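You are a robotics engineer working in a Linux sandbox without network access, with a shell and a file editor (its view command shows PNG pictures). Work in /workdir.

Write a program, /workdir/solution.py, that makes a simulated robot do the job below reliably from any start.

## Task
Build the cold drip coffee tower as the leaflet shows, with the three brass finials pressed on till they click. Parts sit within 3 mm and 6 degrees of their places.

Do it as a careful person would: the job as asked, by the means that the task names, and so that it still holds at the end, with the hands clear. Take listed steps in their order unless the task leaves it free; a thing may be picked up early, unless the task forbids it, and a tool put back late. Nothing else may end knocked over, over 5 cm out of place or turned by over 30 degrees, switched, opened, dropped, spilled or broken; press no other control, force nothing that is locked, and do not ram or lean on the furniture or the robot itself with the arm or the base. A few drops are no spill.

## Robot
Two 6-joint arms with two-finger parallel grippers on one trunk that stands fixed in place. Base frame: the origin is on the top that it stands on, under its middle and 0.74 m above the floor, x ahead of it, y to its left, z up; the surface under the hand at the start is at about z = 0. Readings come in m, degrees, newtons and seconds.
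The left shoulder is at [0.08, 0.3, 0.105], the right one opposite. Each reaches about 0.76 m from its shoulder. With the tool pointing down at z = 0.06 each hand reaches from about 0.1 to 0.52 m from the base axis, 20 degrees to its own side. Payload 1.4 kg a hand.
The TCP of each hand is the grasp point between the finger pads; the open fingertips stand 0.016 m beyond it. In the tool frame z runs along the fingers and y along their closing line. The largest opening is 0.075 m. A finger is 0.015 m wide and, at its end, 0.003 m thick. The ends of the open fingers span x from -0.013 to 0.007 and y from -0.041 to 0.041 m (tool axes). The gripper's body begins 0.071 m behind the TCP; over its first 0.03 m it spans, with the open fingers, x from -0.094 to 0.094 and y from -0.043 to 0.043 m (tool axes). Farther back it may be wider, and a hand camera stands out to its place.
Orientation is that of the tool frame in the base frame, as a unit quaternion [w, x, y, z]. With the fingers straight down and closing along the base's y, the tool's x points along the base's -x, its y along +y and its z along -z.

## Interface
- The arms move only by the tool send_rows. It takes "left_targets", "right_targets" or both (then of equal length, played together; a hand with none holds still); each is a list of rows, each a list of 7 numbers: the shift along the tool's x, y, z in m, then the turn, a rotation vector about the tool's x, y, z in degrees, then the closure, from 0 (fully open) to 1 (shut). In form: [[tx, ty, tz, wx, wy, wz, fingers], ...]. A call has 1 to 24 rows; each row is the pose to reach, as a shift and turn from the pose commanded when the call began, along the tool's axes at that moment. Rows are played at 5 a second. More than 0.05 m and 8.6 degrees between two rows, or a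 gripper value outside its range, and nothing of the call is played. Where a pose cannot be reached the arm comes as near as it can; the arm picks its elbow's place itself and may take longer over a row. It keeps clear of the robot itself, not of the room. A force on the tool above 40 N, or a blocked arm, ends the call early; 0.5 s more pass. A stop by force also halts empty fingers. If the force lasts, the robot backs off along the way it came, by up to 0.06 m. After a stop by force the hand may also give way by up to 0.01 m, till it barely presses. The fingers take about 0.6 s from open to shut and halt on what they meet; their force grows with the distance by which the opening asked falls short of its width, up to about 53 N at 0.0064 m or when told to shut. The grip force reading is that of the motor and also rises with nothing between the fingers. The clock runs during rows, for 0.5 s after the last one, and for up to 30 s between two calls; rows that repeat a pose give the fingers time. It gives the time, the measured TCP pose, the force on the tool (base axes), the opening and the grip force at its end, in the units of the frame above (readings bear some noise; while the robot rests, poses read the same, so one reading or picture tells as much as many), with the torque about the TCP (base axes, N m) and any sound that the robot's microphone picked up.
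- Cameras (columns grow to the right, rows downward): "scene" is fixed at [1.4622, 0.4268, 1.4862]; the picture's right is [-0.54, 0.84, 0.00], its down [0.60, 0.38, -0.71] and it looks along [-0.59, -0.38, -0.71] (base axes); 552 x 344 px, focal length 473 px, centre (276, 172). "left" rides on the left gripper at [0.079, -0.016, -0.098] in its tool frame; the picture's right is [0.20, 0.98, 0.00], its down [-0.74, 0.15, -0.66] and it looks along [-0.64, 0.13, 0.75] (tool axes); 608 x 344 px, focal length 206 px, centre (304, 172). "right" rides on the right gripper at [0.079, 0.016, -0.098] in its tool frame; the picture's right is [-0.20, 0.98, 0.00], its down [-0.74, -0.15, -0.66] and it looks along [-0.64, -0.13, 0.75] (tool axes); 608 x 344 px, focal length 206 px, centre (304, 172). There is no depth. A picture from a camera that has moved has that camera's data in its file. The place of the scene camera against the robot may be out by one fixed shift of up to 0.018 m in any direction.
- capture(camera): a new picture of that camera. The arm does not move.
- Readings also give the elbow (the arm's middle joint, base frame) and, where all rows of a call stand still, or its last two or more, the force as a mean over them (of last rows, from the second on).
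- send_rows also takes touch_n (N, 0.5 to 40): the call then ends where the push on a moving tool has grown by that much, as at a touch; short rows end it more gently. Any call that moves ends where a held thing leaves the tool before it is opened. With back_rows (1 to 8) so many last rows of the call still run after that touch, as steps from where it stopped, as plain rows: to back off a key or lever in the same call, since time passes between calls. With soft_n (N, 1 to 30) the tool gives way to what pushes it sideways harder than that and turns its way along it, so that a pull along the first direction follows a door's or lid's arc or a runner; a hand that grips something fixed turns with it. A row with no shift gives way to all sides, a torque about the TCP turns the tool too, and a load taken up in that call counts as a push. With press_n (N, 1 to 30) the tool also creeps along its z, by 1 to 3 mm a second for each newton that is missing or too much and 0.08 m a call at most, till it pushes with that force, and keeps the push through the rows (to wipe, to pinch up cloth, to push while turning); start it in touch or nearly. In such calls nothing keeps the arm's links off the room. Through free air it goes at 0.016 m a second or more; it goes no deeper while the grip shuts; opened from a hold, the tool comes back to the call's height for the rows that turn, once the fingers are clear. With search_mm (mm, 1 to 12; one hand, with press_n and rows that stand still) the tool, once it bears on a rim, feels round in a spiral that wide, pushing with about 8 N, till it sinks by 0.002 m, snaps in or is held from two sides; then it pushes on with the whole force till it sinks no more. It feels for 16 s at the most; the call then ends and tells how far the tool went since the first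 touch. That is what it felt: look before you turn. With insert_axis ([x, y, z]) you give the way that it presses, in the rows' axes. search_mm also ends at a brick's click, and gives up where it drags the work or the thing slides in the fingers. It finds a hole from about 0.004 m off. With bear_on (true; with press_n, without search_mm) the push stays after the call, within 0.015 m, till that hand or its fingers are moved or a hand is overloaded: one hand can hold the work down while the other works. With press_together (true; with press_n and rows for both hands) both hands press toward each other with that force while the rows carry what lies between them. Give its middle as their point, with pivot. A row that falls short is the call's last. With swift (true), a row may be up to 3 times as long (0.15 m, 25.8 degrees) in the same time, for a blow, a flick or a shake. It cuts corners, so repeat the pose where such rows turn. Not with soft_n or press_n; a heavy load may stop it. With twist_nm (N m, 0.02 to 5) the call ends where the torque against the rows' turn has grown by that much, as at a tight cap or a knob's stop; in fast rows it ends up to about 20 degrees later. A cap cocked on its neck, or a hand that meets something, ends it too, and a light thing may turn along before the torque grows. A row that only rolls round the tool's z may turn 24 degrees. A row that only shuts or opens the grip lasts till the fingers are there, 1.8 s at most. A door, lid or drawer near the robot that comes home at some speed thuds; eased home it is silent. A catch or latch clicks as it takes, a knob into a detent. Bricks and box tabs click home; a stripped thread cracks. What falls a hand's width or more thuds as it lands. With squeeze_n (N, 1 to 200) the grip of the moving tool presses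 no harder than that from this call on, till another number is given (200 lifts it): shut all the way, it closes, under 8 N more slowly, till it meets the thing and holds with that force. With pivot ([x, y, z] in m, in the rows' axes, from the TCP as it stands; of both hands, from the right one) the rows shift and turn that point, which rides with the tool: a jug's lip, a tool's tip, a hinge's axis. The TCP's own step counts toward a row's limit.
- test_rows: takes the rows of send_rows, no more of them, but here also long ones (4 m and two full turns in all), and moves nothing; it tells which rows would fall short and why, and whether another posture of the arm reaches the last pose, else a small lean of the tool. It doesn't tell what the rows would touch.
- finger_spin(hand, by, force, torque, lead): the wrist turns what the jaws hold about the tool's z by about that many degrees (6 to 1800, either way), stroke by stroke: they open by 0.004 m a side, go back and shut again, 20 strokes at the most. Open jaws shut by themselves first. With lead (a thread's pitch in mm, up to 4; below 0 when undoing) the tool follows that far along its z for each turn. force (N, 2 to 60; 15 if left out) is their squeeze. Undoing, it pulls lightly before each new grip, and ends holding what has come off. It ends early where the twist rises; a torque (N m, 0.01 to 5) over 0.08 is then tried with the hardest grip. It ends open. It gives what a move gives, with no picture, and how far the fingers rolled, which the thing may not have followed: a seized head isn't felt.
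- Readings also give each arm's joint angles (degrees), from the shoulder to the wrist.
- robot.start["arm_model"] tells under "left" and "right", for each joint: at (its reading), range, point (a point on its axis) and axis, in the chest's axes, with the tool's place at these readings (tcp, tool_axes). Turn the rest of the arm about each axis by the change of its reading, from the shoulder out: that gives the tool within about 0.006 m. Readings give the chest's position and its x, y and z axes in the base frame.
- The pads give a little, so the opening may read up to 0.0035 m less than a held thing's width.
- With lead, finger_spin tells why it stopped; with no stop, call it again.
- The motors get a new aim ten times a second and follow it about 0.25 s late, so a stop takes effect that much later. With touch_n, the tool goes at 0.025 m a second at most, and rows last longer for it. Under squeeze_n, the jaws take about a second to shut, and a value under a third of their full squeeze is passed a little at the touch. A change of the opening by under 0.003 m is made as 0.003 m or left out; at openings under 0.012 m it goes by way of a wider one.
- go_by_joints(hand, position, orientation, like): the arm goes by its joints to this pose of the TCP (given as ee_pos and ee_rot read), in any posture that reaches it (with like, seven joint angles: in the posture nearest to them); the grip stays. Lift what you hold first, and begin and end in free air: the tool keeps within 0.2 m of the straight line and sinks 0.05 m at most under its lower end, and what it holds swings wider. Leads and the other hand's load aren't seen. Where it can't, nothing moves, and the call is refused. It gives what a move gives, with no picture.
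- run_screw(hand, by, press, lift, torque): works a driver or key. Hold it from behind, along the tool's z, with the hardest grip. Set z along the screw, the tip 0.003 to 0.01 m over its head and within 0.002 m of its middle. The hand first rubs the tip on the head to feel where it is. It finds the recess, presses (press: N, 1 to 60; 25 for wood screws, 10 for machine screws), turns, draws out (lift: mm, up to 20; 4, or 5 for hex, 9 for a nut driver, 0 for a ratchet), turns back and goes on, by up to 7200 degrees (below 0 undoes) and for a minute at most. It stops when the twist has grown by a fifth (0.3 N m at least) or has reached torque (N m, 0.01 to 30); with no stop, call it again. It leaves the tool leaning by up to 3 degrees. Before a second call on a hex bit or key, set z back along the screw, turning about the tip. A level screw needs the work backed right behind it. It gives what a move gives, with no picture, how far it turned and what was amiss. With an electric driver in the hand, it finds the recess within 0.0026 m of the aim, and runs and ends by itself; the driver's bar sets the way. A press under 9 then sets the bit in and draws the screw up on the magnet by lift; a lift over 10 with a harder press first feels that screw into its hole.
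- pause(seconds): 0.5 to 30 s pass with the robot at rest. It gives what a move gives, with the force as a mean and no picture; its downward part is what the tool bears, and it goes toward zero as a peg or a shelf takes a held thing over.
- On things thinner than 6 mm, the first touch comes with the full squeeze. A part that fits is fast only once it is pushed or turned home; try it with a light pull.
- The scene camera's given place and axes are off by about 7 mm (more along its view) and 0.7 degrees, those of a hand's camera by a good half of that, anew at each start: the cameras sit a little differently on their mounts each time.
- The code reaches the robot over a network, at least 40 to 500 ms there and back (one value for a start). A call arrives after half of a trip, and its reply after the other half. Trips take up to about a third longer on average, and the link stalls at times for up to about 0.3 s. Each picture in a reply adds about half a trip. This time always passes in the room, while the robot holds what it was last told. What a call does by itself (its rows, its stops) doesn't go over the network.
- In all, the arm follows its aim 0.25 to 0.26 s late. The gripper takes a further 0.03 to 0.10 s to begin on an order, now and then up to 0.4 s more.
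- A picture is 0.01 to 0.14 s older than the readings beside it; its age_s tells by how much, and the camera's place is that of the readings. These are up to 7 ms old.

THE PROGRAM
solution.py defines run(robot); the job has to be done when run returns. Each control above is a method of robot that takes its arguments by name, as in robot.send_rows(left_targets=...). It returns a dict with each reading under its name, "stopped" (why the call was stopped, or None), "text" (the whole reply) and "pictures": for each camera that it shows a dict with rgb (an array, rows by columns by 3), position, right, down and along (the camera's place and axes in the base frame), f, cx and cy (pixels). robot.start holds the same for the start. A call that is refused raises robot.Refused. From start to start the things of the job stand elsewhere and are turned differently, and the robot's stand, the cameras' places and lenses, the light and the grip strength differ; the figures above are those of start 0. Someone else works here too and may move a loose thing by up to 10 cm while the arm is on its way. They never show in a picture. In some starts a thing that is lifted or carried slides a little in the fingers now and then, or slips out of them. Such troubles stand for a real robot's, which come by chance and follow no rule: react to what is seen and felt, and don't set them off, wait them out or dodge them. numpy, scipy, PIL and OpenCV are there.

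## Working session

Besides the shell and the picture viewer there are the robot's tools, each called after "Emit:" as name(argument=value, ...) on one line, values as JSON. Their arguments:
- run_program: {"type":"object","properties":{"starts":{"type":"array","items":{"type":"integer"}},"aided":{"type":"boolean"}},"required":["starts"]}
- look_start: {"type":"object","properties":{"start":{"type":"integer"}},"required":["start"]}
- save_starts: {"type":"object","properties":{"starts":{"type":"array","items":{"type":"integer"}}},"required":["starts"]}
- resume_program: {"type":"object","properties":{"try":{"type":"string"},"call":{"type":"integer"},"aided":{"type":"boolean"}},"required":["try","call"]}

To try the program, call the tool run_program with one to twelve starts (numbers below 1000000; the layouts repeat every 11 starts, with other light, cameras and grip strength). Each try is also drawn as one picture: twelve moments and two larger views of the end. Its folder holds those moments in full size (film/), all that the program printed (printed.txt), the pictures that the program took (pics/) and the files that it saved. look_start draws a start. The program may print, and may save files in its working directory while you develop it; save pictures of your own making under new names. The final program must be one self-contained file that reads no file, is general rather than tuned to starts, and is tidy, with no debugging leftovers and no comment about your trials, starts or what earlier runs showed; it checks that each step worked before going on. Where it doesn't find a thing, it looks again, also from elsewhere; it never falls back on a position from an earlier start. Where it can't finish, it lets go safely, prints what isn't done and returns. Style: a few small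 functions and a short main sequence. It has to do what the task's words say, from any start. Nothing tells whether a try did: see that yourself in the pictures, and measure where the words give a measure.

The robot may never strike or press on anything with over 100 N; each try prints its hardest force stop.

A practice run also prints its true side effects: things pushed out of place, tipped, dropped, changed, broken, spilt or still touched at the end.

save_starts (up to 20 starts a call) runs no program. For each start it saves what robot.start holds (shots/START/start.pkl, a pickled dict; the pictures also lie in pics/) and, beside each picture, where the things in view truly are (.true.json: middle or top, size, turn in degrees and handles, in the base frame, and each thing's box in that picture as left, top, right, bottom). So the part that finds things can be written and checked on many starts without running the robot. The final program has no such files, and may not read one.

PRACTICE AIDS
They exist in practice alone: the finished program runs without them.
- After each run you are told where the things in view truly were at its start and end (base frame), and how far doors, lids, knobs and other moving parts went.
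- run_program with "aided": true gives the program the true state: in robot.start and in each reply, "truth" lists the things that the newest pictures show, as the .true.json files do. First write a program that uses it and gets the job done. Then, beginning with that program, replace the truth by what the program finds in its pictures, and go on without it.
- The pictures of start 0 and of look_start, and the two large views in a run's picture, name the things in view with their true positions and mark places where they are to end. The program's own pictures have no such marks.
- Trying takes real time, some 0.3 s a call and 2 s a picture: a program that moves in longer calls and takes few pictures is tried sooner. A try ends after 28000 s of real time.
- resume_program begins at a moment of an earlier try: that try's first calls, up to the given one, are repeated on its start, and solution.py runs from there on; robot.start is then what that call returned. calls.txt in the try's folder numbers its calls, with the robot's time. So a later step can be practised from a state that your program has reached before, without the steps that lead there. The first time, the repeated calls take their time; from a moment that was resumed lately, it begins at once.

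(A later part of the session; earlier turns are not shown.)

```bash
cd /workdir; cp /tmp/src_bak17/* src/; python3 dev/final.py; cmp solution.py /tmp/final17.py && echo same; sed -n 1,330p solution.py
```

```text
unused top set()
unused attrs set() set()
2051 lines; over 130: [] over 120: 0
same
"""Builds the cold drip coffee tower with the right hand while the left hand's camera looks on.

The parts are known by their shapes. Their outlines are fitted to the hand cameras' pictures, and one
Kalman filter keeps the places of all parts together with the errors of the arms and cameras.
Lengths are in metres and angles in degrees unless a name or comment says otherwise.
"""
import collections
import contextlib
import functools
import itertools

import cv2
import numpy as np
from numpy.linalg import inv, norm
from scipy.spatial import ConvexHull
from scipy.spatial.transform import Rotation

MM = 0.001
RANDOM = np.random.default_rng(0)


class Trouble(Exception):
    """A step did not work."""


class Unreachable(Trouble):
    """The arm cannot get there, and has not moved."""


# ---------------------------------------------------------------- frames

def shift(x=0.0, y=0.0, z=0.0):
    """Shifted frame, or a stack of them."""
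    frame = np.zeros(np.shape(x + y + z) + (4, 4)) + np.eye(4)
    frame[..., 0, 3], frame[..., 1, 3], frame[..., 2, 3] = x, y, z
    return frame


def turn(axis, angle):
    """Frame, or stack of frames, turned about 'x', 'y' or 'z'."""
    i, j = {'x': (1, 2), 'y': (2, 0), 'z': (0, 1)}[axis]
    frame = np.zeros(np.shape(angle) + (4, 4)) + np.eye(4)
    frame[..., i, i] = frame[..., j, j] = np.cos(np.radians(angle))
    frame[..., j, i] = np.sin(np.radians(angle))
    frame[..., i, j] = -frame[..., j, i]
    return frame


def from_twist(twist):
    """Frame of a shift and a rotation vector in radians."""
    frame = shift(*twist[:3])
    frame[:3, :3] = cv2.Rodrigues(np.array(twist[3:], float))[0]
    return frame


def to_twist(frame):
    return np.r_[frame[:3, 3], Rotation.from_matrix(frame[:3, :3]).as_rotvec()]


def adjoint(frame):
    """Takes a small twist about a frame to the same twist about the origin."""
    matrix = np.kron(np.eye(2), frame[:3, :3])
    matrix[:3, 3:] = np.cross(frame[:3, 3], frame[:3, :3].T).T
    return matrix


def carry(frame, points):
    return points @ np.swapaxes(frame[..., :3, :3], -1, -2) + frame[..., None, :3, 3]


def unit(vectors):
    return vectors / (norm(vectors, axis=-1, keepdims=True) + 1e-12)


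def lean(frame):
    """Angle between a frame's z axis and the vertical."""
    return np.degrees(np.arccos(np.clip(frame[2, 2], -1, 1)))


def apart(frame, goal):
    """One length for how far a frame is shifted and turned from another."""
    off = inv(goal) @ frame
    return max(norm(off[:3, 3] * [1, 1, 0.7]), 0.04 * norm(to_twist(off)[3:]))


def spread(across, up, tilt, spin):
    """Standard deviations of a twist, from millimetres and degrees."""
    return np.r_[across * MM, across * MM, up * MM, np.radians([tilt, tilt, spin])]


def pointing(heading, tilt):
    """Tool tilted from straight down toward a heading, jaws level and the camera on the low side."""
    return turn('z', heading) @ turn('y', 180 - tilt)


# ---------------------------------------------------------------- kinematics

JOINTS = [('z', shift(0.06, -0.3, 0.105)), ('y', shift(x=0.02)), ('y', shift(z=0.264)),
          ('y', shift(-0.06, 0, 0.245)), ('x', shift(z=0.074)), ('y', shift())]
SHOULDER = JOINTS[0][1][:2, 3]
FLANGE = turn('x', -90) @ shift(0.044, 0, 0.1664)
LIMITS = np.array([[-148, -88, 2, -88, 12, -118], [173, 118, 175, 88, 168, 118]])
STIFFNESS = np.radians([80, 80, 80, 10, 10, 10])  # N m per degree
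MIRROR = {'right': np.eye(4), 'left': np.diag([1.0, -1, 1, 1])}


def forward(hand, joints):
    """Frames of the six links and of the tool, for one posture or a stack of them."""
    frames = [np.eye(4)]
    for (axis, offset), angle in zip(JOINTS, np.moveaxis(joints, -1, 0)):
        frames.append(frames[-1] @ offset @ turn(axis, angle))
    return [MIRROR[hand] @ frame @ MIRROR[hand] for frame in frames[1:] + [frames[-1] @ FLANGE]]


def inverse(hand, tool):
    """Elbow-up joint angles for a tool frame or a stack of them; NaN where there are none."""
    wrist = inv(JOINTS[0][1]) @ MIRROR[hand] @ tool @ MIRROR[hand] @ inv(FLANGE)
    heading = np.degrees(np.arctan2(wrist[..., 1, 3], wrist[..., 0, 3]))
    wrist = turn('z', -heading) @ wrist
    pitch = (np.arctan2(wrist[..., 0, 1], wrist[..., 2, 1]) + np.pi / 2) % (2 * np.pi) - np.pi / 2
    out = wrist[..., 0, 3] - 0.02 - 0.074 * np.sin(pitch)
    up = wrist[..., 2, 3] - 0.074 * np.cos(pitch)
    upper, fore = 0.264, np.hypot(0.06, 0.245)
    cosine = (out ** 2 + up ** 2 - upper ** 2 - fore ** 2) / (2 * upper * fore)
    bend = np.arccos(np.where(abs(cosine) < 0.98, cosine, np.nan))
    shoulder = np.arctan2(out, up) - np.arctan2(fore * np.sin(bend), upper + fore * np.cos(bend))
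    elbow = bend + np.arctan2(0.06, 0.245)
    return np.degrees(np.stack([np.radians(heading), shoulder, elbow, pitch - shoulder - elbow,
                                np.arccos(np.clip(wrist[..., 1, 1], -1, 1)),
                                np.arctan2(wrist[..., 1, 0], -wrist[..., 1, 2])], -1))


def overhang(joints):
    """How far the wrist stands out from the shoulder's axis."""
    upper, fore, wrist = np.radians(np.moveaxis(np.cumsum(joints[..., 1:4], axis=-1), -1, 0))
    return 0.02 + 0.264 * np.sin(upper) + 0.245 * np.sin(fore) - 0.06 * np.cos(fore) + 0.074 * np.sin(wrist)


def joint_twists(hand, frames):
    """The twist about the origin that one radian of each joint gives the tool, as columns."""
    axes = np.array([frame[:3, 'xyz'.index(axis)] * (1 if axis == 'y' else MIRROR[hand][1, 1])
                     for (axis, _), frame in zip(JOINTS, frames)])
    return np.c_[np.cross([frame[:3, 3] for frame in frames[:6]], axes), axes].T


def gravity_torques(hand, joints):
    frames = forward(hand, joints)
    twists, at = joint_twists(hand, frames), [frame[:3, 3] for frame in frames]
    masses = [(2, 1.4, (at[1] + at[2]) / 2), (3, 1.0, (at[2] + at[3]) / 2), (4, 0.85, at[4]),
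              (6, 0.8, (frames[6] @ [-0.04, 0, -0.1, 1])[:3])]
    return sum((np.arange(6) < moved_by) * (np.array([0, 0, -1, -y, x, 0]) @ twists) * 9.81 * mass
               for moved_by, mass, (x, y, _) in masses)


# ---------------------------------------------------------------- shapes

class Piece:
    """A convex solid of one material."""

    def __init__(self, material, points):
        hull = ConvexHull(points)
        self.material, self.facets, self.corners = material, hull.equations, points[hull.vertices]
        self.planes = self.facets[np.unique(self.facets.round(6), axis=0, return_index=True)[1]]
        self.triangles = points[hull.simplices]
        self.middle = (points.min(0) + points.max(0)) / 2
        self.radius = norm(points - self.middle, axis=1).max()
        self.thickness = max((-(self.corners @ self.planes[:, :3].T + self.planes[:, 3]).min(0)).min(), 0.002)
        facet, corner = np.nonzero(hull.neighbors > np.arange(len(self.facets))[:, None])
        self.sides = np.stack([facet, hull.neighbors[facet, corner]])
        self.ends = np.stack([points[hull.simplices[facet, (corner + k) % 3]] for k in (1, 2)])

    def outline(self, eye):
        """Ends of the edges that bound the piece as seen from the eye, and a point inside each."""
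        facing = self.facets @ np.r_[eye, 1] > 0
        start, end = self.ends[:, facing[self.sides[0]] != facing[self.sides[1]]]
        return start, end, self.corners.mean(0) + 0 * start

    def entry(self, eye, rays):
        """How far along each unit ray the piece is met; infinity where it is missed."""
        depth = np.full(len(rays), np.inf)
        along = rays @ (self.middle - eye)
        near = (along > -self.radius) & (norm(self.middle - eye) ** 2 - along ** 2 < self.radius ** 2)
        if near.any():
            rate = rays[near] @ self.planes[:, :3].T + 1e-12
            cut = -(self.planes @ np.r_[eye, 1]) / rate
            enter, leave = np.where(rate < 0, cut, 0).max(1), np.where(rate > 0, cut, np.inf).min(1)
            depth[near] = np.where((0 < enter) & (enter < leave), enter, np.inf)
        return depth

    def scatter(self, count):
        return (RANDOM.dirichlet(np.ones(3), (len(self.triangles), count // len(self.triangles) + 1))
                @ self.triangles).reshape(-1, 3)

    def distance(self, points):
        """Never more than the distance of each point from the piece; below zero inside."""
        return (points @ self.planes[:, :3].T + self.planes[:, 3]).max(-1)


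class Rim:
    """The edge of a round hole in a top face, with the material outside it."""

    def __init__(self, material, radius, z, x=0.0, y=0.0, thickness=0.006):
        self.material, self.thickness, self.middle = material, thickness, np.array([x, y, z])
        self.corners = ring(radius, z) + [x, y, 0]

    def outline(self, eye):
        start = self.corners if unit(eye - self.middle)[2] > 0.25 else self.corners[:0]
        return start, np.roll(start, 1, 0), 2 * start - self.middle


class Shape:
    """Convex pieces, the rims of their holes, and dots all over their surface."""

    def __init__(self, pieces, rims=(), spacing=0.008):
        self.pieces, self.rims = pieces, list(rims)
        self.corners = np.concatenate([piece.corners for piece in pieces])
        self.low, self.high = self.corners.min(0), self.corners.max(0)
        self.middle = (self.low + self.high) / 2
        self.radius = norm(self.corners - self.middle, axis=1).max()
        shares = np.linspace(0, 1, 30)[:, None, None]
        dots = [self.corners] + [(piece.ends[0] + shares * (piece.ends[1] - piece.ends[0])).reshape(-1, 3)
                                 for piece in pieces]
        dots = np.concatenate(dots + [piece.scatter(3000) for piece in pieces])
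        self.dots = dots[np.unique((dots - self.low) // spacing, axis=0, return_index=True)[1]]

    def box_distance(self, points):
        return norm(np.maximum(abs(points - self.middle) - (self.high - self.low) / 2, 0), axis=-1)

    def distance(self, points, reach=0.03):
        """Never more than the distance of each point from the shape; rough beyond the reach, below zero inside."""
        distance = self.box_distance(points)
        near = distance < reach
        if near.any():
            exact = np.min([piece.distance(points[near]) for piece in self.pieces], axis=0)
            distance[near] = np.where(distance[near] > 0, np.maximum(exact, distance[near]), exact)
        return distance


def ring(radius, z, sides=32):
    angles = np.arange(sides) * 2 * np.pi / sides
    return np.c_[radius * np.cos(angles), radius * np.sin(angles), np.full(sides, z)]


def lathe(material, *profile):
    """A turned piece from (radius, height) pairs in millimetres."""
    sides = 32 if max(radius for radius, _ in profile) > 12 else 20
    return Piece(material, np.concatenate([ring(radius, z, sides) for radius, z in profile]) * MM)


def block(material, *boxes):
    """The hull of boxes, each given as ranges of x, y and z in millimetres."""
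    return Piece(material, np.array([c for box in boxes for c in itertools.product(*box)], float) * MM)


def plate(corner, middle, *layers):
    """A rounded triangle with a hole in each corner and a wide one in the middle, in layers of material and heights."""
    arcs = [hole @ turn('z', angle) @ shift(x=corner) for hole in HOLES for angle in range(-60, 61, 24)]
    pieces = [Piece(material, np.array([[*arc[:2, 3], z] for arc in arcs for z in heights]))
              for material, *heights in layers]
    top = layers[-1][-1]
    return Shape(pieces, [Rim('walnut', 0.0058, top, *hole[:2, 3]) for hole in HOLES] + [Rim('walnut', middle, top)])


@functools.lru_cache(maxsize=None)
def jaws(opening):
    """Both fingers in the tool's frame."""
    pieces = []
    for side in (-1, 1):
        tip, neck, shoulder, root = [(x, side * (opening / 2 / MM + np.array(y)), (z,)) for x, y, z in FINGER]
        pieces += [block('hand', tip, neck), block('hand', neck, shoulder, root)]
    return Shape(pieces, spacing=0.007)


def limb(*balls):
    """The hull of balls, each given as x, y, z and radius in millimetres."""
    sphere = unit(np.array([c for c in itertools.product((-1, 0, 1), repeat=3) if any(c)], float))
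    return Piece('hand', np.concatenate([np.array(ball[:3]) + ball[3] * sphere for ball in balls]) * MM)


def hinge(half_width, *discs):
    """The hull of level cylinders, each given as x, z and radius in millimetres."""
    return Piece('hand', np.concatenate([ring(radius, y, 12)[:, [0, 2, 1]] + [x, 0, z]
                                         for x, z, radius in discs for y in (-half_width, half_width)]) * MM)


FINGER = [((-4.3, 6.3), (0, 3), 16), ((-22.7, 6.1), (0, 6.3), -6.5), ((-53, 6.3), (4.3, 22.9), -47.5),
          ((-72.2, 5), (4.5, 24.5), -54.4)]
HOLES = [turn('z', angle) @ shift(x=0.067) for angle in (0, 120, 240)]
SHAPES = {
    'base': plate(0.0277, 0.042, ('rubber', 0, 0.006), ('walnut', 0.006, 0.024)),
    'shelf': plate(0.0215, 0.0205, ('walnut', 0, 0.012)),
    'rack': Shape([block('oak', ((-99, 99), (-73, 73), (0, 22)))]),
    'leaflet': Shape([block('paper', ((-1, 0), (-208, 208), (0,)), ((-145, -144), (-208, 208), (269,))),
                      block('faint', ((-195, -5), (-204, 204), (0,)), ((-148,), (-204, 204), (262,)))], spacing=0.03),
    'drip dish': Shape([lathe('faint', (40.5, 0), (40.5, 15.5)), lathe('steel', (40.5, 15.5), (40.5, 16))]),
    'carafe': Shape([lathe('glass', (31, 0), (35, 4.5), (35, 54.7), (22.7, 77.6)),
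                     lathe('glass', (22.7, 77.6), (22.9, 88))]),
    'funnel': Shape([lathe('faint', (15.5, 0), (19, 8.2)), lathe('white', (26, 8.2), (26, 24))]),
    'pale post': Shape([lathe('oak', (5, 0), (5, 14)), lathe('oak', (9, 14), (9, 139)),
                        lathe('brass', (5, 139), (5, 162), (3, 165))]),
    'coffee cylinder': Shape([lathe('glass', (19.5, 0), (19.5, 20)), lathe('glass', (28, 20), (28, 95))]),
    'filter': Shape([lathe('faint', (24.5, 0), (24.5, 4)), lathe('steel', (24.5, 4), (24.5, 4.5)),
                     lathe('faint', (2, 4.5), (2, 48.5)), lathe('black', (6, 48.5), (6, 62))]),
    'spreader': Shape([lathe('faint', (23, 0), (24.3, 5.6)), lathe('red', (28, 5.6), (28, 19))]),
    'dark post': Shape([lathe('ebony', (9, 0), (9, 115)), lathe('brass', (5, 115), (5, 134), (3, 137))]),
    'finial': Shape([lathe('brass', (9.7, 0), (10.5, 18), (9.4, 22), (5.5, 26), (2, 27.2))]),
    'globe': Shape([lathe('glass', (19.6, 0), (19.6, 16)),
                    lathe('glass', (22, 16), (32.5, 24), (38.9, 34), (41.5, 47.7), (40, 58), (36.1, 70), (24.2, 84.7)),
                    lathe('glass', (24.2, 84.7), (24.3, 98))]),
    'lid': Shape([lathe('black', (20, 0), (21.8, 2), (21.8, 6)), lathe('black', (27, 6), (27, 17))],
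                 [Rim('black', 0.004, 0.017)]),
    'needle': Shape([lathe('steel', (0.5, 0), (2.9, 7), (2.9, 104)), lathe('brass', (9.6, 104), (9.6, 119), (5, 122))]),
}
# The right arm's links, each with the number of the frame that it rides on.
LINKS = [
    (1, Shape([hinge(60, (0, 0, 48)), hinge(46, (0, 0, 36), (0, 264, 36))], spacing=0.02)),
    (2, Shape([hinge(50, (0, 0, 38), (-72, 0, 22), (-60, 20, 30)), hinge(40, (-60, 20, 32), (-60, 245, 35))],
              spacing=0.015)),
    (3, Shape([limb((0, 0, 0, 44), (-60, 0, 74, 44)), limb((-60, 0, 74, 40), (0, 0, 74, 40))], spacing=0.02)),
    (6, Shape([block('hand', ((-92, 4), (-62, 62), (-88, -56))), limb((-44, 0, -100, 34), (-44, 0, -170, 34))],
              spacing=0.012)),
    (6, Shape([limb((87, 18, -107, 21)), limb((87, 18, -112, 9), (-15, 0, -125, 12))], spacing=0.01)),
]
POLE = Shape([lathe('hand', (52, 0), (52, 65)), lathe('hand', (24, 65), (24, 900))], spacing=0.1)
STAND = Shape([block('hand', ((22, 102), (-402, -198), (0, 8))), limb((60, -300, 0, 52), (60, -300, 100, 56))],
              spacing=0.1)


# ---------------------------------------------------------------- what is believed
```

```bash
cd /workdir; sed -n 330,770p solution.py
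```

```text
class Belief:
    """Mean and covariance of everything that is estimated. As a parent of things it stands for the room."""

    def __init__(self, size=250):
        self.mean, self.cov, self.used = np.zeros(size), np.zeros((size, size)), 0
        self.pose, self.jacobian = np.eye(4), np.zeros((6, size))

    def claim(self, sigma):
        slot = slice(self.used, self.used + len(sigma))
        self.used = slot.stop
        self.forget(slot, sigma)
        return slot

    def forget(self, slot, sigma, keep=0.0):
        """Keeps a share of the entries' values and lets them relax toward the given spread."""
        keep = keep + np.zeros(len(sigma))
        self.mean[slot] *= keep
        self.cov[slot] *= keep[:, None]
        self.cov[:, slot] *= keep
        self.loosen(slot, sigma * np.sqrt(1 - keep ** 2))

    def loosen(self, slot, sigma):
        self.cov[slot, slot] += np.diag(np.square(sigma))

    @contextlib.contextmanager
    def trial(self):
        """What is learnt within is dropped afterwards."""
        mean, cov = self.mean.copy(), self.cov.copy()
        yield
        self.mean, self.cov = mean, cov

    def measure(self, effect, miss, sigma):
        gain = self.cov @ effect.T @ inv(effect @ self.cov @ effect.T + np.eye(len(miss)) * sigma ** 2)
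        self.mean, self.cov = self.mean + gain @ miss, self.cov - gain @ effect @ self.cov


class Thing:
    """A rigid thing that rides on its parent, off by an estimated twist. It has no parent until it is found."""

    def __init__(self, belief, kind, stocked=None):
        self.belief, self.kind, self.shape = belief, kind, SHAPES.get(kind)
        self.slot, self.parent, self.built = belief.claim(np.zeros(6)), None, None
        self.hints = []  # poses that it has had before it was taken or lost
        self.stocked = stocked  # its place in the rack, if it has one
        self.unseen = 0  # how many times running it has not been seen where it should bear a part

    def put(self, parent, pose, sigma, pivot=None):
        """Starts the estimate afresh. The spread is taken about the pivot, an upright frame by default."""
        pivot = shift(*pose[:3, 3]) if pivot is None else pivot
        self.parent, self.pivot, self.rest = parent, inv(parent.pose) @ pivot, inv(pivot) @ pose
        self.belief.forget(self.slot, sigma)

    def loosen(self, sigma):
        self.belief.loosen(self.slot, sigma)

    def loosen_along(self, step):
        step = np.r_[step @ (self.parent.pose @ self.pivot)[:3, :3], 0, 0, 0]
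        self.belief.cov[self.slot, self.slot] += np.outer(step, step)

    def lose(self):
        self.hints, self.parent = [self.pose] + self.hints[-1:], None

    @property
    def root(self):
        return self.parent.root if isinstance(self.parent, Thing) else self

    @property
    def known(self):
        return self.root.parent is not None

    @property
    def anchor(self):
        return self.parent.pose @ self.pivot @ from_twist(self.belief.mean[self.slot])

    @property
    def pose(self):
        """Where it is or, while it is lost, where it was last."""
        return self.anchor @ self.rest if self.parent else self.hints[0]

    @property
    def middle(self):
        return carry(self.pose, self.shape.middle[None])[0]

    @property
    def jacobian(self):
        """The thing's twist about the origin for a change in each entry of the belief."""
        jacobian, axes = self.parent.jacobian.copy(), self.parent.pose @ self.pivot
        axes[:3, 3] = self.anchor[:3, 3]
        jacobian[:, self.slot] = adjoint(axes)
        return jacobian


class Mast:
    """The bearer of the fixed camera."""
    RANGE = 3.0

    def __init__(self, belief, picture):
        self.camera, self.lens, self.table_colour = Thing(belief, 'camera'), belief.claim([0.009, 1.0, 1.0]), None
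        pose = np.r_[np.transpose([picture[key] for key in ('right', 'down', 'along', 'position')]), [[0, 0, 0, 1]]]
        self.camera.put(belief, pose, spread(11, 11, 0.5, 0.5))


class Arm:
    """An arm whose tool is truly off its readings: as if each joint had a fixed error, a sag and some play,
    and the stand were shifted so as to make up for these in the starting posture."""
    RANGE = 0.45  # up to here its camera is trusted in a search
    OFFSET = np.array([0, 0, 0.5, 2.5, 0, 0])
    FIXED = np.r_[0.5, 0.8, 1.0, 2.8, 0.8, 1.6,  0, 0.1, 0.2, 0.5, 1.0, 0.1,  0, 0.3, 0, 0.1, 0.5, 0.3]
    PLAY = np.array([0.35, 0.3, 0.25, 0.3, 0.45, 0.45])
    MOUNT = shift(0.079, 0.016, -0.098) @ turn('z', 101.54) @ turn('x', -41.03)

    def __init__(self, belief, hand, reply):
        self.belief, self.hand, self.joints, self.cached = belief, hand, None, (None, None)
        self.errors = belief.claim(np.r_[self.FIXED, self.PLAY])
        self.stand = belief.claim(spread(20, 12, 0.6, 0))
        self.lens = belief.claim([0.009, 1.0, 1.0])
        self.camera, self.fingers = Thing(belief, 'camera'), Thing(belief, 'fingers')
        self.read(reply)
        belief.measure((adjoint(shift(*-self.pose[:3, 3])) @ self.jacobian)[:3],
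                       (forward(hand, self.joints)[6] - self.pose)[:3, 3], 0.002)
        self.camera.put(self, self.pose @ MIRROR[hand] @ self.MOUNT @ np.diag([MIRROR[hand][1, 1], 1, 1, 1]),
                        spread(3.5, 3.5, 0.4, 0.4))
        self.fingers.put(self, self.pose, np.zeros(6))
        self.command, self.closure, self.way = self.joints, 0.0, np.zeros(6)
        self.adrift = False  # whether a stop has changed the command since it was last given outright
        self.setbacks = []  # postures in which the present step has gone wrong
        self.table_colour, self.load = None, None

    def read(self, reply):
        joints = np.array(reply[self.hand + '_joint angles'])[[0, 1, 3, 4, 5, 6]]
        if self.joints is not None:
            travel = abs(joints - self.joints)
            self.belief.forget(slice(self.errors.stop - 6, self.errors.stop), self.PLAY,
                               np.exp(-travel / 8 - 0.06 * (travel.max() > 0.15)))
        self.joints, self.opening = joints, reply[self.hand + '_opening']
        self.terms, self.fingers.shape = self.error_terms(joints), jaws(round(self.opening, 4))

    def loosen(self, times):
        self.belief.loosen(self.errors, times * 0.1 * np.r_[self.FIXED, self.PLAY])
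        self.belief.loosen(self.stand, times * spread(1, 0.6, 0.06, 0.03))

    def error_terms(self, joints):
        load = gravity_torques(self.hand, joints)
        return np.hstack([np.diag(term) for term in (np.ones(6), load, np.tanh(load / 0.1), np.ones(6))])

    def reading_for(self, joints):
        """What the joints will read when they truly stand at these angles."""
        terms = self.error_terms(joints - self.true_joints + self.joints)
        terms[:, -6:] *= np.exp(-abs(joints - self.true_joints) / 8)
        return joints - self.OFFSET - terms @ self.belief.mean[self.errors]

    @property
    def true_joints(self):
        return self.joints + self.OFFSET + self.terms @ self.belief.mean[self.errors]

    @property
    def base(self):
        return shift(0.005, 0, -0.002) @ turn('y', -0.6) @ from_twist(self.belief.mean[self.stand])

    def frames(self, joints):
        base = self.base
        return [base @ frame for frame in forward(self.hand, joints)]

    def reach(self, tool):
        """True joint angles for a tool frame or a stack of them; NaN where there are none."""
        return inverse(self.hand, inv(self.base) @ tool)

    def headroom(self, joints):
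        """How many degrees each joint of true postures keeps from its limits, both as read and as it really stands."""
        readings, real = joints - self.true_joints + self.joints, self.physical(joints)
        room = [readings - LIMITS[0], LIMITS[1] - readings, real - LIMITS[0] + 2, LIMITS[1] + 2 - real]
        return np.nan_to_num(np.min(room, axis=0), nan=-90)

    def relieved(self, tools, pivots):
        """Tool frames, tipped up and swung about pivot frames as far as the reach or the wrist's limits demand."""
        side = MIRROR[self.hand][1, 1]
        for _ in range(5):
            joints = self.reach(tools)
            room, pitch = self.headroom(joints), joints[..., 3]
            tip = np.maximum(2.5 - room[..., 3], 0) * (pitch > 0) + 5 * np.isnan(pitch)
            swing = np.nan_to_num(np.maximum(6.5 - room[..., 4], 0) * np.sign(joints[..., 4] - 90))
            about = shift(*np.moveaxis(pivots[..., :3, 3], -1, 0)) @ turn('z', side * joints[..., 0])
            tools = about @ turn('z', 0.3 * side * swing) @ turn('y', -0.55 * tip) @ inv(about) @ tools
        return tools

    @property
    def links(self):
        key = np.r_[self.true_joints, self.belief.mean[self.stand]].tobytes()
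        if key != self.cached[0]:
            self.cached = key, self.frames(self.true_joints)
        return self.cached[1]

    @property
    def pose(self):
        return self.links[-1]

    @property
    def jacobian(self):
        jacobian = self.belief.jacobian.copy()
        jacobian[:, self.errors] = np.radians(joint_twists(self.hand, self.links)) @ self.terms
        jacobian[:, self.stand] = np.eye(6)
        return jacobian

    def physical(self, joints):
        """The angles that the links really take, on the unshifted stand, to bring the tool where it is believed."""
        real = inverse(self.hand, self.frames(joints)[6])
        return np.where((abs(real - joints) < 45).all(-1, keepdims=True), real, joints)

    def bodies(self, real, carried=()):
        """Shapes and frames of the links at their real angles, and of things that ride on the tool."""
        frames = forward(self.hand, real)
        return ([(shape, frames[number] @ MIRROR[self.hand]) for number, shape in LINKS]
                + [(shape, frames[6] @ grip) for shape, grip in carried])

    def camera_at(self, tools):
        return tools @ inv(self.pose) @ self.camera.pose


# ---------------------------------------------------------------- seeing

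# Mean and spread of log(red / green), log(blue / green) and log(brightness), each against the table's.
COLOURS = {
    'faint': ((0, 0, 0), (0.04, 0.04, 0.35)),
    'walnut': ((0.38, -0.32, -0.3), (0.07, 0.09, 0.45)),
    'oak': ((0.33, -0.47, -0.25), (0.06, 0.09, 0.45)),
    'ebony': ((0.23, -0.21, -1.25), (0.1, 0.13, 0.4)),
    'brass': ((0.38, -1.05, -0.6), (0.13, 0.33, 0.65)),
    'red': ((0.9, -0.15, -0.5), (0.25, 0.15, 0.5)),
    'white': ((0.12, -0.15, 0.25), (0.05, 0.06, 0.3)),
    'paper': ((0.135, -0.155, 0.45), (0.025, 0.025, 0.13)),
    'steel': ((0.10, -0.08, 0.0), (0.05, 0.06, 0.6)),
    'black': ((0.09, -0.06, -1.0), (0.07, 0.07, 0.55)),
    'rubber': ((0.04, 0.02, -1.4), (0.08, 0.08, 0.45)),
    'hand': ((0.11, -0.09, -1.1), (0.08, 0.08, 0.5)),
    'glass': ((-0.05, -0.07, -0.1), (0.06, 0.07, 0.35)),
}
MATERIALS = list(COLOURS)
SHADES, SHADE_SPREADS = np.array(list(COLOURS.values())).transpose(1, 0, 2)
GLASS, FAINT, BRASS, STEEL = map(MATERIALS.index, ('glass', 'faint', 'brass', 'steel'))


def sample(image, pixels):
    """Interpolated values of an image at any array of (column, row) places."""
    flat = pixels.reshape(-1, 2).astype(np.float32)
    grid = np.pad(flat, ((0, -len(flat) % 512 + 512), (0, 0))).reshape(-1, 512, 2)
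    values = cv2.remap(image, grid, None, cv2.INTER_LINEAR, borderMode=cv2.BORDER_REPLICATE)
    return values.reshape(-1, 3)[:len(flat)].reshape(pixels.shape[:-1] + (3,))


def likeness(colour, material):
    return 1 / (1 + (np.square((colour - SHADES[material]) / SHADE_SPREADS[material]) @ np.full(3, 1 / 6)) ** 2)


def tint(colour):
    """Grows with each layer of glass in front of a colour; about 0 for the bare table."""
    return 0.21 - np.hypot(colour[..., 0] + 0.12, colour[..., 1] + 0.17)


def support(inner, outer, material):
    """From 0 to 1, how well two colours pass for a material's edge and whatever lies beyond it."""
    step = np.square(inner - outer) @ np.array([0.06, 0.06, 0.15]) ** -2
    step = np.where(material == GLASS, np.square(np.maximum(tint(inner) - tint(outer), 0) / 0.02), step)
    facet = (material == BRASS) * np.clip((-0.55 - outer[..., 1]) / 0.2, 0, 1)  # brass on both sides
    return step / (1 + step) * np.where(material == GLASS, 1, likeness(inner, material)) * (1 - facet)


class View:
    """A picture from a hand's camera. It holds while the arms stand, or are recalled, as they were then."""

    def __init__(self, scene, arm, picture):
        self.scene, self.arm, self.belief, self.picture = scene, arm, scene.belief, picture
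        self.rgb = cv2.GaussianBlur(picture['rgb'].astype(np.float32), (0, 0), 0.7)
        self.reply, self.size = scene.reply, np.array(self.rgb.shape[1::-1])
        if arm.table_colour is None:
            arm.table_colour = self.table_colour()
        logs = np.log((self.rgb + 8) / (arm.table_colour + 8)).astype(np.float32)
        self.colour = np.dstack([logs[..., 0] - logs[..., 1], logs[..., 2] - logs[..., 1], logs.mean(-1)])

    def recall(self):
        self.scene.stand_as(self.reply)
        return self

    def table_colour(self):
        pixels, depth = self.project(np.mgrid[0.1:0.5:0.01, -0.6:0.4:0.01, 0:1].reshape(3, -1).T)
        rgb = sample(self.rgb, pixels[self.within(pixels, depth)])
        return np.median(rgb[(rgb[:, 2] > 1.08 * rgb[:, 0]) & (rgb[:, 2] > 70)], axis=0)

    @property
    def lens(self):
        zoom, *off = self.belief.mean[self.arm.lens]
        return self.picture['f'] * (1 + zoom), np.array([self.picture['cx'], self.picture['cy']]) - 0.5 + off

    def project(self, points):
        focal, centre = self.lens
        local = carry(inv(self.arm.camera.pose), points)
        return centre + focal * local[..., :2] / np.maximum(local[..., 2:], 1e-3), local[..., 2]

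    def within(self, pixels, depth, border=4):
        inside = abs(pixels - (self.size - 1) / 2) < (self.size - 1) / 2 - border
        return (depth > 0.02) & inside[..., 0] & inside[..., 1]

    def hits(self, pixels, solids):
        """For each piece that some pixel's ray meets: its owner, the piece and the distances."""
        (focal, centre), camera = self.lens, self.arm.camera.pose
        rays = unit(np.c_[(pixels - centre) / focal, np.ones(len(pixels))])
        for owner, shape, pose in solids:
            seen_from = inv(pose) @ camera
            eye, local = seen_from[:3, 3], rays @ seen_from[:3, :3].T
            if (local @ (shape.middle - eye)).max() ** 2 > norm(shape.middle - eye) ** 2 - shape.radius ** 2:
                for piece in shape.pieces:
                    yield owner, piece, piece.entry(eye, local)

    def contour(self, thing, spacing=3.5):
        """Points on the thing's visible outline: place, pixel, outward normal, material, room inside."""
        pose, camera, focal = thing.pose, self.arm.camera.pose, self.lens[0]
        eye, found = (inv(pose) @ camera)[:3, 3], []
        for number, part in enumerate(thing.shape.pieces + thing.shape.rims):
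            start, end, inside = part.outline(eye)
            lengths = focal * norm(unit(start - eye) - unit(end - eye), axis=1)
            places = np.arange(spacing / 2, lengths.sum(), spacing)
            edge = np.searchsorted(lengths.cumsum(), places)
            points = end[edge] + (start - end)[edge] * ((lengths.cumsum()[edge] - places) / lengths[edge])[:, None]
            normals = np.cross(start - eye, end - eye)[edge]
            normals *= np.sign((normals * (eye - inside[edge])).sum(1, keepdims=True))
            found.append(np.c_[points, normals, np.tile([MATERIALS.index(part.material), part.thickness, number],
                                                        (len(edge), 1))])
        found = np.concatenate(found)
        points = carry(pose, found[:, :3])
        pixels, depth = self.project(points)
        normals = unit((found[:, 3:6] @ pose[:3, :3].T @ camera[:3, :3])[:, :2])
        material, room = found[:, 6].astype(int), found[:, 7] * focal / np.maximum(depth, 0.02) / 2
        keep = self.within(pixels, depth) & (material != FAINT)
        if keep.any():
            keep[keep] = self.unhidden(thing, found[keep, 8], material[keep], pixels[keep], normals[keep],
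                                       norm(points[keep] - camera[:3, 3], axis=1))
        return points[keep], pixels[keep], normals[keep], material[keep], room[keep]

    def unhidden(self, thing, number, material, pixels, normals, distance):
        """Leaves out what is covered, and edges that have their own material beyond them."""
        probes = np.concatenate([pixels + step * normals for step in (0, -3, 3)])
        keep, on_rim = np.ones(len(pixels), bool), number >= len(thing.shape.pieces)
        for owner, piece, depth in self.hits(probes, self.scene.solids()):
            at, inside, beyond = depth.reshape(3, -1)
            own = owner is thing and number == thing.shape.pieces.index(piece)
            blends = (material == MATERIALS.index(piece.material)) & ~on_rim & np.isfinite(beyond)
            covers = (at < distance - 0.0007) | (np.minimum(inside, beyond) < distance - 0.012)
            keep &= own | ~(blends | covers & (piece.material != 'glass' or (material == GLASS) & (owner is not thing)))
        return keep

    def unknowns(self, thing):
        """Independent ways, one standard deviation each, in which the belief may be wrong about this sight."""
        relative = adjoint(inv(thing.anchor)) @ (thing.jacobian - self.arm.camera.jacobian)
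        effect = np.r_[relative * np.r_[1, 1, 1, 0.1, 0.1, 0.1][:, None],
                       np.eye(len(self.belief.mean))[self.arm.lens] * MM]
        variance, axes = np.linalg.eigh(effect @ self.belief.cov @ effect.T)
        keep = variance > 1e-13
        return self.belief.cov @ effect.T @ axes[:, keep] / np.sqrt(variance[keep])

    def motion(self, thing, points, ways):
        """How far each point's pixel moves for each of the ways."""
        camera, focal = self.arm.camera.pose, self.lens[0]
        twists = adjoint(inv(camera)) @ (thing.jacobian - self.arm.camera.jacobian) @ ways
        local = carry(inv(camera), points)
        speed = twists[:3] + np.cross(twists[3:].T, local[:, None]).transpose(0, 2, 1)
        slope, lens = (local[:, :2] / local[:, 2:])[..., None], ways[self.arm.lens]
        return focal * ((speed[:, :2] - slope * speed[:, 2:]) / local[:, 2:, None] + slope * lens[0]) + lens[1:]

    def backing(self, pixels, normals, material, room, reach):
        inner = sample(self.colour, pixels - np.clip(room, 0.5, reach)[:, None] * normals)
        return support(inner, sample(self.colour, pixels + reach * normals), material)

    def rough_fit(self, thing, ways):
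        """Searches the ways by random trials of shrinking spread for the best backed outline."""
        points, pixels, normals, material, room = self.contour(thing)
        pick = RANDOM.permutation(len(points))[:110]
        motion = self.motion(thing, points[pick], ways)
        variance, axes = np.linalg.eigh(np.einsum('nik,nil->kl', motion, motion) / len(pick))
        scale, axes = np.sqrt(variance[variance > 0.4]), axes[:, variance > 0.4]
        if not len(scale):
            return np.zeros(ways.shape[1])
        count = int(np.clip(60 * np.prod(1 + scale / 2), 150, 5000))
        trials = RANDOM.normal(size=(count, len(scale))) * RANDOM.uniform(0.5, 1.7, (count, 1))
        for reach in [np.clip(scale.max() * share, 2, 6) for share in (0.5, 0.35, 0.2)] + [2, 1.5]:
            moved = pixels[pick] + (motion @ axes @ trials.T).transpose(2, 0, 1)
            backing = self.backing(moved, normals[pick], material[pick], room[pick], reach).mean(1)
            best = trials[np.argsort(np.square(trials).sum(1) / 2 - backing * min(len(points), 150) * 0.7)[:25]]
            jitter = RANDOM.normal(size=(300, len(scale))) * np.minimum(reach * 0.35 / scale, 0.5)
            trials = np.r_[best, np.tile(best, (12, 1)) + jitter]
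        return axes @ best[0]

    def edges(self, pixels, normals, material, room, reach):
        """Offset of the likeliest edge along each normal, to a fraction of a pixel, and its backing."""
        steps = np.arange(-reach, reach + 0.01, 0.5)
        line = pixels + steps[:, None, None] * normals
        backing = self.backing(line, normals, material, room, 2)
        contrast = (sample(self.rgb, line - np.clip(room, 0.5, 2)[:, None] * normals)
                    - sample(self.rgb, line + 2 * normals))
        slope = ((sample(self.rgb, line - normals / 2) - sample(self.rgb, line + normals / 2)) * unit(contrast)).sum(-1)
        best = (backing * np.sqrt(np.maximum(slope, 0)) * np.exp(-0.3 * (steps[:, None] / reach) ** 2)).argmax(0)
        each, near = np.arange(len(best)), np.arange(-1.5, 1.51, 0.25)
        line = pixels + (steps[best] + near[:, None])[..., None] * normals
        slope = ((sample(self.rgb, line - normals / 2) - sample(self.rgb, line + normals / 2))
                 * contrast[best, each]).sum(-1)
        slope = np.maximum(slope - 0.5 * slope.max(0), 0) + 1e-9
        return steps[best] + near @ slope / slope.sum(0), backing[best, each]

    def fit(self, thing, need=0.45):
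        """Fits the thing's outline and returns the share of it that was found, or NaN if it is out of sight.

        A far-fetched fit counts for less. The belief takes the result only if the share is as high as needed.
        """
        if len(self.contour(thing)[0]) < 5:
            return np.nan
        belief, prior, ways = self.belief, self.belief.mean.copy(), self.unknowns(thing)
        state, share = np.r_[self.rough_fit(thing, ways), 0], 0.0
        for reach, width in ((3, 1.2), (2, 0.7), (1.5, 0.5)):
            belief.mean = prior + ways @ state[:-1]
            points, pixels, normals, material, room = self.contour(thing)
            if len(points) < 4:
                share = 0.0
                break
            offset, backing = self.edges(pixels, normals, material, room, reach)
            rows = np.c_[np.einsum('ni,nik->nk', normals, self.motion(thing, points, ways)), np.full(len(points), 0.25)]
            wanted = offset + rows[:, :-1] @ state[:-1]
            for _ in range(4):
                miss = wanted - rows @ state
                weight = backing ** 2 / (1 + (miss / width) ** 2) / (0.35 ** 2 * (1 + len(points) / 30))
                certainty = np.eye(len(state)) + rows.T @ (rows * weight[:, None])
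                state = np.linalg.solve(certainty, rows.T @ (weight * wanted))
            found = (abs(wanted - rows @ state) < 0.8) & (backing > 0.35)
            share = np.average(found, weights=1 - 0.7 * (material == STEEL)) * min(len(found) / 10, 1)
            share /= max(state[:-1] @ state[:-1] / 22, 1)
        belief.mean = prior
        if share >= need:
            belief.mean = prior + ways @ state[:-1]
            belief.cov -= ways @ (np.eye(len(state)) - inv(certainty))[:-1, :-1] @ ways.T
        return share


# ---------------------------------------------------------------- planning
```

```bash
cd /workdir; grep -n "^# -----" solution.py; awk '/^# -+ finding/,/^# -+ picking/' solution.py
```

```text
30:# ---------------------------------------------------------------- frames
96:# ---------------------------------------------------------------- kinematics
155:# ---------------------------------------------------------------- shapes
329:# ---------------------------------------------------------------- what is believed
549:# ---------------------------------------------------------------- seeing
770:# ---------------------------------------------------------------- planning
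986:# ---------------------------------------------------------------- moving
1135:# ---------------------------------------------------------------- finding
1393:# ---------------------------------------------------------------- picking
1683:# ---------------------------------------------------------------- placing
1878:# ---------------------------------------------------------------- the job
# ---------------------------------------------------------------- finding

SYMMETRY = {'base': 120, 'shelf': 120, 'rack': 360, 'leaflet': 360}  # all others are round
TABLE = (-0.2, -0.85), (0.58, 0.3)
SPOTS = {'right': [(0.28, -0.28, 0), (0.3, -0.45, 0), (0.22, -0.62, 0), (0.05, -0.55, 0), (-0.05, -0.6, 0.12),
                   (0.18, -0.35, 0), (0.36, -0.1, 0), (0.2, -0.05, 0), (0, -0.17, 0)],
         'left': [(0.36, 0.1, 0), (0.3, -0.1, 0), (0.14, 0.08, 0)]}


def spins(kind):
    """The turns about its axis that leave a thing looking the same; in finer steps where the wrist is cramped."""
    return turn('z', np.arange(0, 360, SYMMETRY.get(kind, {'needle': 2, 'finial': 5}.get(kind, 15))))


@functools.lru_cache(maxsize=None)
def rests(kind):
    """The frames in which a thing stays put on a level top, the most upright first."""
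    if kind in SYMMETRY:
        return [np.eye(4)]
    shape, found = SHAPES[kind], []
    hull = ConvexHull(shape.corners[:, ::2])
    for (x, z, offset), ends in zip(hull.equations, hull.points[hull.simplices]):
        rest = shift(z=-offset) @ turn('y', np.degrees(np.arctan2(x, -z)))
        (along, _, height), feet = carry(rest, shape.middle[None])[0], ends @ rest[0, ::2]
        stance = np.ptp(feet)
        if x > -1e-6 and abs(along - feet.mean()) < stance / 2 + 0.003 and stance > min(0.45 * height, 0.015):
            found.append(shift(-along) @ rest)
    return sorted(found, key=lean)


@functools.lru_cache(maxsize=None)
def sketch(kind, rest):
    """Points on a resting thing and on the top round it, their materials, and which of them are on the thing."""
    points, materials, frame = [], [], rests(kind)[rest]
    for name, offset, count in [(kind, frame, 50)] + [(name, offset, 4) for name, offset in STOCK if kind == 'rack']:
        shape = SHAPES[name]
        nearest = [shape.pieces[number].material
                   for number in np.argmin([piece.distance(shape.dots) for piece in shape.pieces], axis=0)]
        chosen = RANDOM.choice(np.flatnonzero(np.array(nearest) != 'faint'), count)
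        points += [*carry(offset, shape.dots[chosen] * 0.9 + shape.middle * 0.1)]
        materials += [MATERIALS.index(nearest[number]) for number in chosen]
    if kind == 'leaflet':
        face = SHAPES[kind].pieces[0]
        around = face.middle + 1.15 * (np.linspace(*face.ends, 5).reshape(-1, 3) - face.middle)
        around = around[abs((around - face.middle) / (face.corners.max(0) - face.middle)).max(1) > 1.1]
    else:
        sides, around = ConvexHull(carry(frame, SHAPES[kind].corners)[:, :2]).equations, ring(1, 0, 24)
        around *= ((0.012 - sides[:, 2]) / np.maximum(around[:, :2] @ sides[:, :2].T, 1e-6)).min(1)[:, None]
    materials += [np.bincount(materials).argmax()] * len(around)
    return np.r_[points, around], np.array(materials), np.arange(len(materials)) < len(points)


def heat(view, places, level):
    """For each resting thing and each of its places: the likeness summed on it and round it, and the points counted.

    What is known to stand higher than the level is left out.
    """
    grid = np.mgrid[4:view.size[0]:8, 4:view.size[1]:8].T
    solids = [solid for solid in view.scene.solids() if carry(solid[2], solid[1].corners)[:, 2].max() > level + 0.003]
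    covered = np.any([np.isfinite(depth) for _, _, depth in view.hits(grid.reshape(-1, 2), solids)], axis=0)
    covered = cv2.dilate(covered.reshape(grid.shape[:2]).astype(np.uint8), np.ones((2, 2))) > 0
    maps, not_table = np.zeros((len(MATERIALS), *view.size[::-1])), 1 - likeness(view.colour, FAINT) ** 2
    for material in {material for resting in places for material in sketch(*resting)[1]}:
        maps[material] = likeness(view.colour, material) * not_table
    maps[GLASS] = np.clip(tint(view.colour) / 0.07, 0, 1)
    for resting, frames in places.items():
        points, materials, inside = sketch(*resting)
        sums, near = np.zeros((len(frames), 2, 2)), view.within(*view.project(frames[:, :3, 3]), border=-40)
        shares = np.c_[inside / inside.sum(), ~inside / (~inside).sum()]
        for some in np.array_split(np.flatnonzero(near), 1 + near.sum() // 1000):
            pixels, depth = view.project(carry(frames[some], points))
            column, row = np.moveaxis(np.clip(pixels, 0, view.size - 1).astype(int), -1, 0)
            seen = view.within(pixels, depth) & ~covered[row // 8, column // 8]
            weight = seen / (1 + (depth / view.arm.RANGE) ** 4)
            sums[some] = np.stack([(maps[materials, row, column] * weight) @ shares, weight @ shares], axis=1)
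        yield sums


def is_vacant(scene, kind, poses):
    """For a stack of poses, whether a thing would keep out of the others, but for their outer millimetres.

    An upright one may stand in the rack or in the tower.
    """
    shape, vacant = SHAPES[kind], np.ones(len(poses), bool)
    dots = shape.dots[::len(shape.dots) // 30 + 1]
    inward = unit(dots[:, :2]) * np.minimum(norm(dots[:, :2], axis=1, keepdims=True), 0.009)
    core = carry(poses, np.c_[dots[:, :2] - inward, np.clip(dots[:, 2], 0.005, shape.high[2] - 0.005)])
    for other in scene.things:
        if other.known:
            encloses = bool(other.built or other.kind == 'rack') and kind not in (other.kind, 'shelf')
            outside = other.shape.distance(carry(inv(other.pose), core), 0.003).min(1) > 0.002
            vacant &= outside | encloses & (poses[:, 2, 2] > 0.87)
    return vacant


def guesses(scene, views, restings, low, high, level=0.0):
    """For each kind of thing and way of resting: the few free poses within a level rectangle that look most like it."""
    places = {}
    for kind, rest in restings:
        step, lying = 0.003 + 0.07 * SHAPES[kind].radius, 1 < lean(rests(kind)[rest]) < 179
        x, y, angle = np.mgrid[low[0]:high[0]:step * (1 + 0.3 * lying), low[1]:high[1]:step * (1 + 0.3 * lying),
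                               0:360 if lying else SYMMETRY.get(kind, 1):15].reshape(3, -1)
        places[kind, rest] = shift(x, y, level) @ turn('z', angle)
    totals = [np.zeros((len(frames), 2, 2)) for frames in places.values()]
    for view in views:
        totals = [total + sums for total, sums in zip(totals, heat(view.recall(), places, level))]
    found = []
    for ((kind, rest), frames), sums in zip(places.items(), totals):
        score = (sums[:, 0] / (sums[:, 1] + [0.25, 0.05])) @ [1, -1]
        order = np.argsort(-score)[:min(3000, sum(score > 0.12))]
        poses = frames[order] @ rests(kind)[rest]
        left = is_vacant(scene, kind, poses)
        for _ in range(4):
            if left.any():
                best = left.argmax()
                found.append((kind, poses[best]))
                left &= norm((frames[order] - frames[order[best]])[:, :2, 3], axis=1) > 0.6 * SHAPES[kind].radius
    return found


def is_steady(kind, pose):
    """Whether a thing in this pose needs nothing to lean on."""
    return min(abs(lean(pose) - lean(rest)) for rest in rests(kind)) < 5


def weigh(scene, views, thing, pose, leaning):
    """Puts a thing near a pose and fits it to all views; returns the share of its outline that they bear out.

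    Unlikely poses count for less, and a leaning one the less the more often the step has failed.
    """
    rough = thing.kind in SYMMETRY or lean(pose) > 20
    thing.put(scene.belief, pose, spread(5 + 4 * rough, 6 * leaning, 7 * leaning, 6 * rough),
              shift(*carry(pose, thing.shape.middle[None])[0]))
    lengths = np.array([len(view.recall().contour(thing)[0]) for view in views])
    best = np.argsort(-lengths)[:4]
    shares = np.nan_to_num([views[number].recall().fit(thing, need=0.4) for number in best])
    handicap = 0.06 * (1 + scene.failures) * (leaning or not is_steady(thing.kind, pose)) + 0.15 * (lean(pose) > 150)
    return shares @ lengths[best] / (lengths[best].sum() + 10) - handicap


def is_borne(scene, thing, pose):
    """Whether a thing in this pose would stay put on the table, or else has another thing under it."""
    grounded = carry(pose, thing.shape.corners)[:, 2].min() < 0.007
    return grounded and is_steady(thing.kind, pose) or scene.gap(thing, shift(z=-0.005) @ pose) < 0.002


def find(scene, views, things, candidates, leanings=(False,), need=0.42):
    """Gives things those of the candidate poses that fit best; things that are not found stay without a parent."""
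    trials = []
    for (kind, pose), leaning in itertools.product(candidates, leanings):
        thing = next(thing for thing in things if thing.kind == kind)
        with scene.belief.trial():
            share = weigh(scene, views, thing, pose, leaning)
            unmoved = share > 0.42 and any(pose is hint for hint in thing.hints)
            trials.append((share + 0.1 * unmoved, kind, thing.pose, leaning))
        thing.parent = None
    for share, kind, pose, leaning in sorted(trials, key=lambda trial: -trial[0]):
        thing = next((thing for thing in things if thing.kind == kind and not thing.parent), None)
        if thing and share > need and is_vacant(scene, kind, pose[None])[0] and is_borne(scene, thing, pose):
            weigh(scene, views, thing, pose, leaning)
    refit(scene, views, things)


def find_upright(scene, views, things):
    restings = sorted({(thing.kind, 0) for thing in things})
    find(scene, views, things, guesses(scene, views, restings, *TABLE))


def find_fallen(scene, views, thing, low, high, need):
    """Seeks a thing within a rectangle, resting any way on the table or on something flat, or leaning on it."""
    restings = [(thing.kind, rest) for rest in range(len(rests(thing.kind)))]
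    flats = scene.every('base', 'shelf', 'rack')
    refit(scene, views, flats)
    candidates = [(thing.kind, pose) for pose in thing.hints] + guesses(scene, views, restings, low, high)
    for flat in flats:
        if flat.known:
            corners = carry(flat.pose, flat.shape.corners)
            start, end = np.maximum(low, corners.min(0)[:2]), np.minimum(high, corners.max(0)[:2])
            if (start < end).all():
                candidates += guesses(scene, views, restings, start, end, corners[:, 2].max())
    find(scene, views, [thing], candidates, (False, True), need)


def refit(scene, views, things):
    for view, thing in itertools.product(views, things):
        if thing.known:
            view.recall().fit(thing, need=0.6)
    scene.stand_as(scene.reply)


def look_at(scene, arm, spots, distance, slope):
    """A picture of each spot that the arm can get a view of; spots above the table are seen more from the side."""
    views = []
    for spot in np.array(spots, float):
        with contextlib.suppress(Unreachable):
            travel(scene, arm, viewpoint(Space(scene, arm), spot, distance, slope - 200 * spot[2]))
            views.append(look(scene, arm))
    return views


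def sweep(scene, slope):
    """Pictures of the whole table from above."""
    views = []
    for hand, spots in SPOTS.items():
        views += look_at(scene, scene.arms[hand], spots, 0.4, slope)
        park(scene, scene.arms[hand])
    return views


def survey(scene):
    """Finds everything on the table, the large and plain things first, and looks again for what is missing."""
    (base,), (leaflet,), views = scene.every('base'), scene.every('leaflet'), []
    find_upright(scene, [View(scene, scene.mast, scene.robot.start['pictures']['scene'])], [leaflet])
    if leaflet.known:
        leaflet.put(scene.belief, leaflet.pose, spread(15, 0, 0, 4))
    for slope in (70, 58, 80):
        views += sweep(scene, slope)
        refit(scene, views, [leaflet])
        for kinds, afresh in itertools.product(INVENTORY, (True, False)):
            group = scene.every(*kinds)
            if not all(thing.known for thing in group):
                wanted = [thing for thing in group if afresh and thing is not leaflet or not thing.known]
                for thing in wanted:
                    thing.parent = None
                find_upright(scene, views, wanted)
        if all(thing.known for thing in scene.things):
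            break
    base.built, scene.safe_height = 'base', 0.115
    scene.ground = [thing.pose[:2, 3] for thing in scene.things if thing.known and thing.root is thing is not leaflet]


def look_closer(scene, views, thing):
    """Looks straight down on a thing that lies on its side, to tell which end is which."""
    pose, middle = thing.pose, shift(*thing.middle)
    views = views + look_at(scene, scene.arms['right'], [thing.middle * [1, 1, 0]], 0.14 + thing.shape.radius, 85)
    thing.parent = None
    find(scene, views, [thing], [(thing.kind, middle @ turn('z', end) @ inv(middle) @ pose) for end in (0, 180)],
         (False, True))


def relocate(scene, thing):
    """Finds a lost thing again: round about where it was last or, if it is not plainly there, anywhere on the table."""
    views = []
    if thing.hints:
        spot = carry(thing.hints[0], thing.shape.middle[None])[0] * [1, 1, 0]
        views = look_at(scene, scene.arms['right'], [spot, *spot + ring(0.1, 0, 4)], 0.33, 65)
        find_fallen(scene, views, thing, spot[:2] - 0.2, spot[:2] + 0.2, need=0.6)
    if not thing.known:
        views += sweep(scene, RANDOM.uniform(55, 80))
        find_fallen(scene, views, thing, *TABLE, need=0.42)
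    if thing.known and 60 < lean(thing.pose) < 120:
        look_closer(scene, views, thing)
    if not thing.known:
        raise Trouble(f'the {thing.kind} is not to be found')
    if thing.kind == 'base' and thing.hints:
        thing.rest = thing.rest @ max(spins('base'), key=lambda spin: np.trace(inv(thing.hints[0]) @ thing.pose @ spin))


# ---------------------------------------------------------------- picking
```

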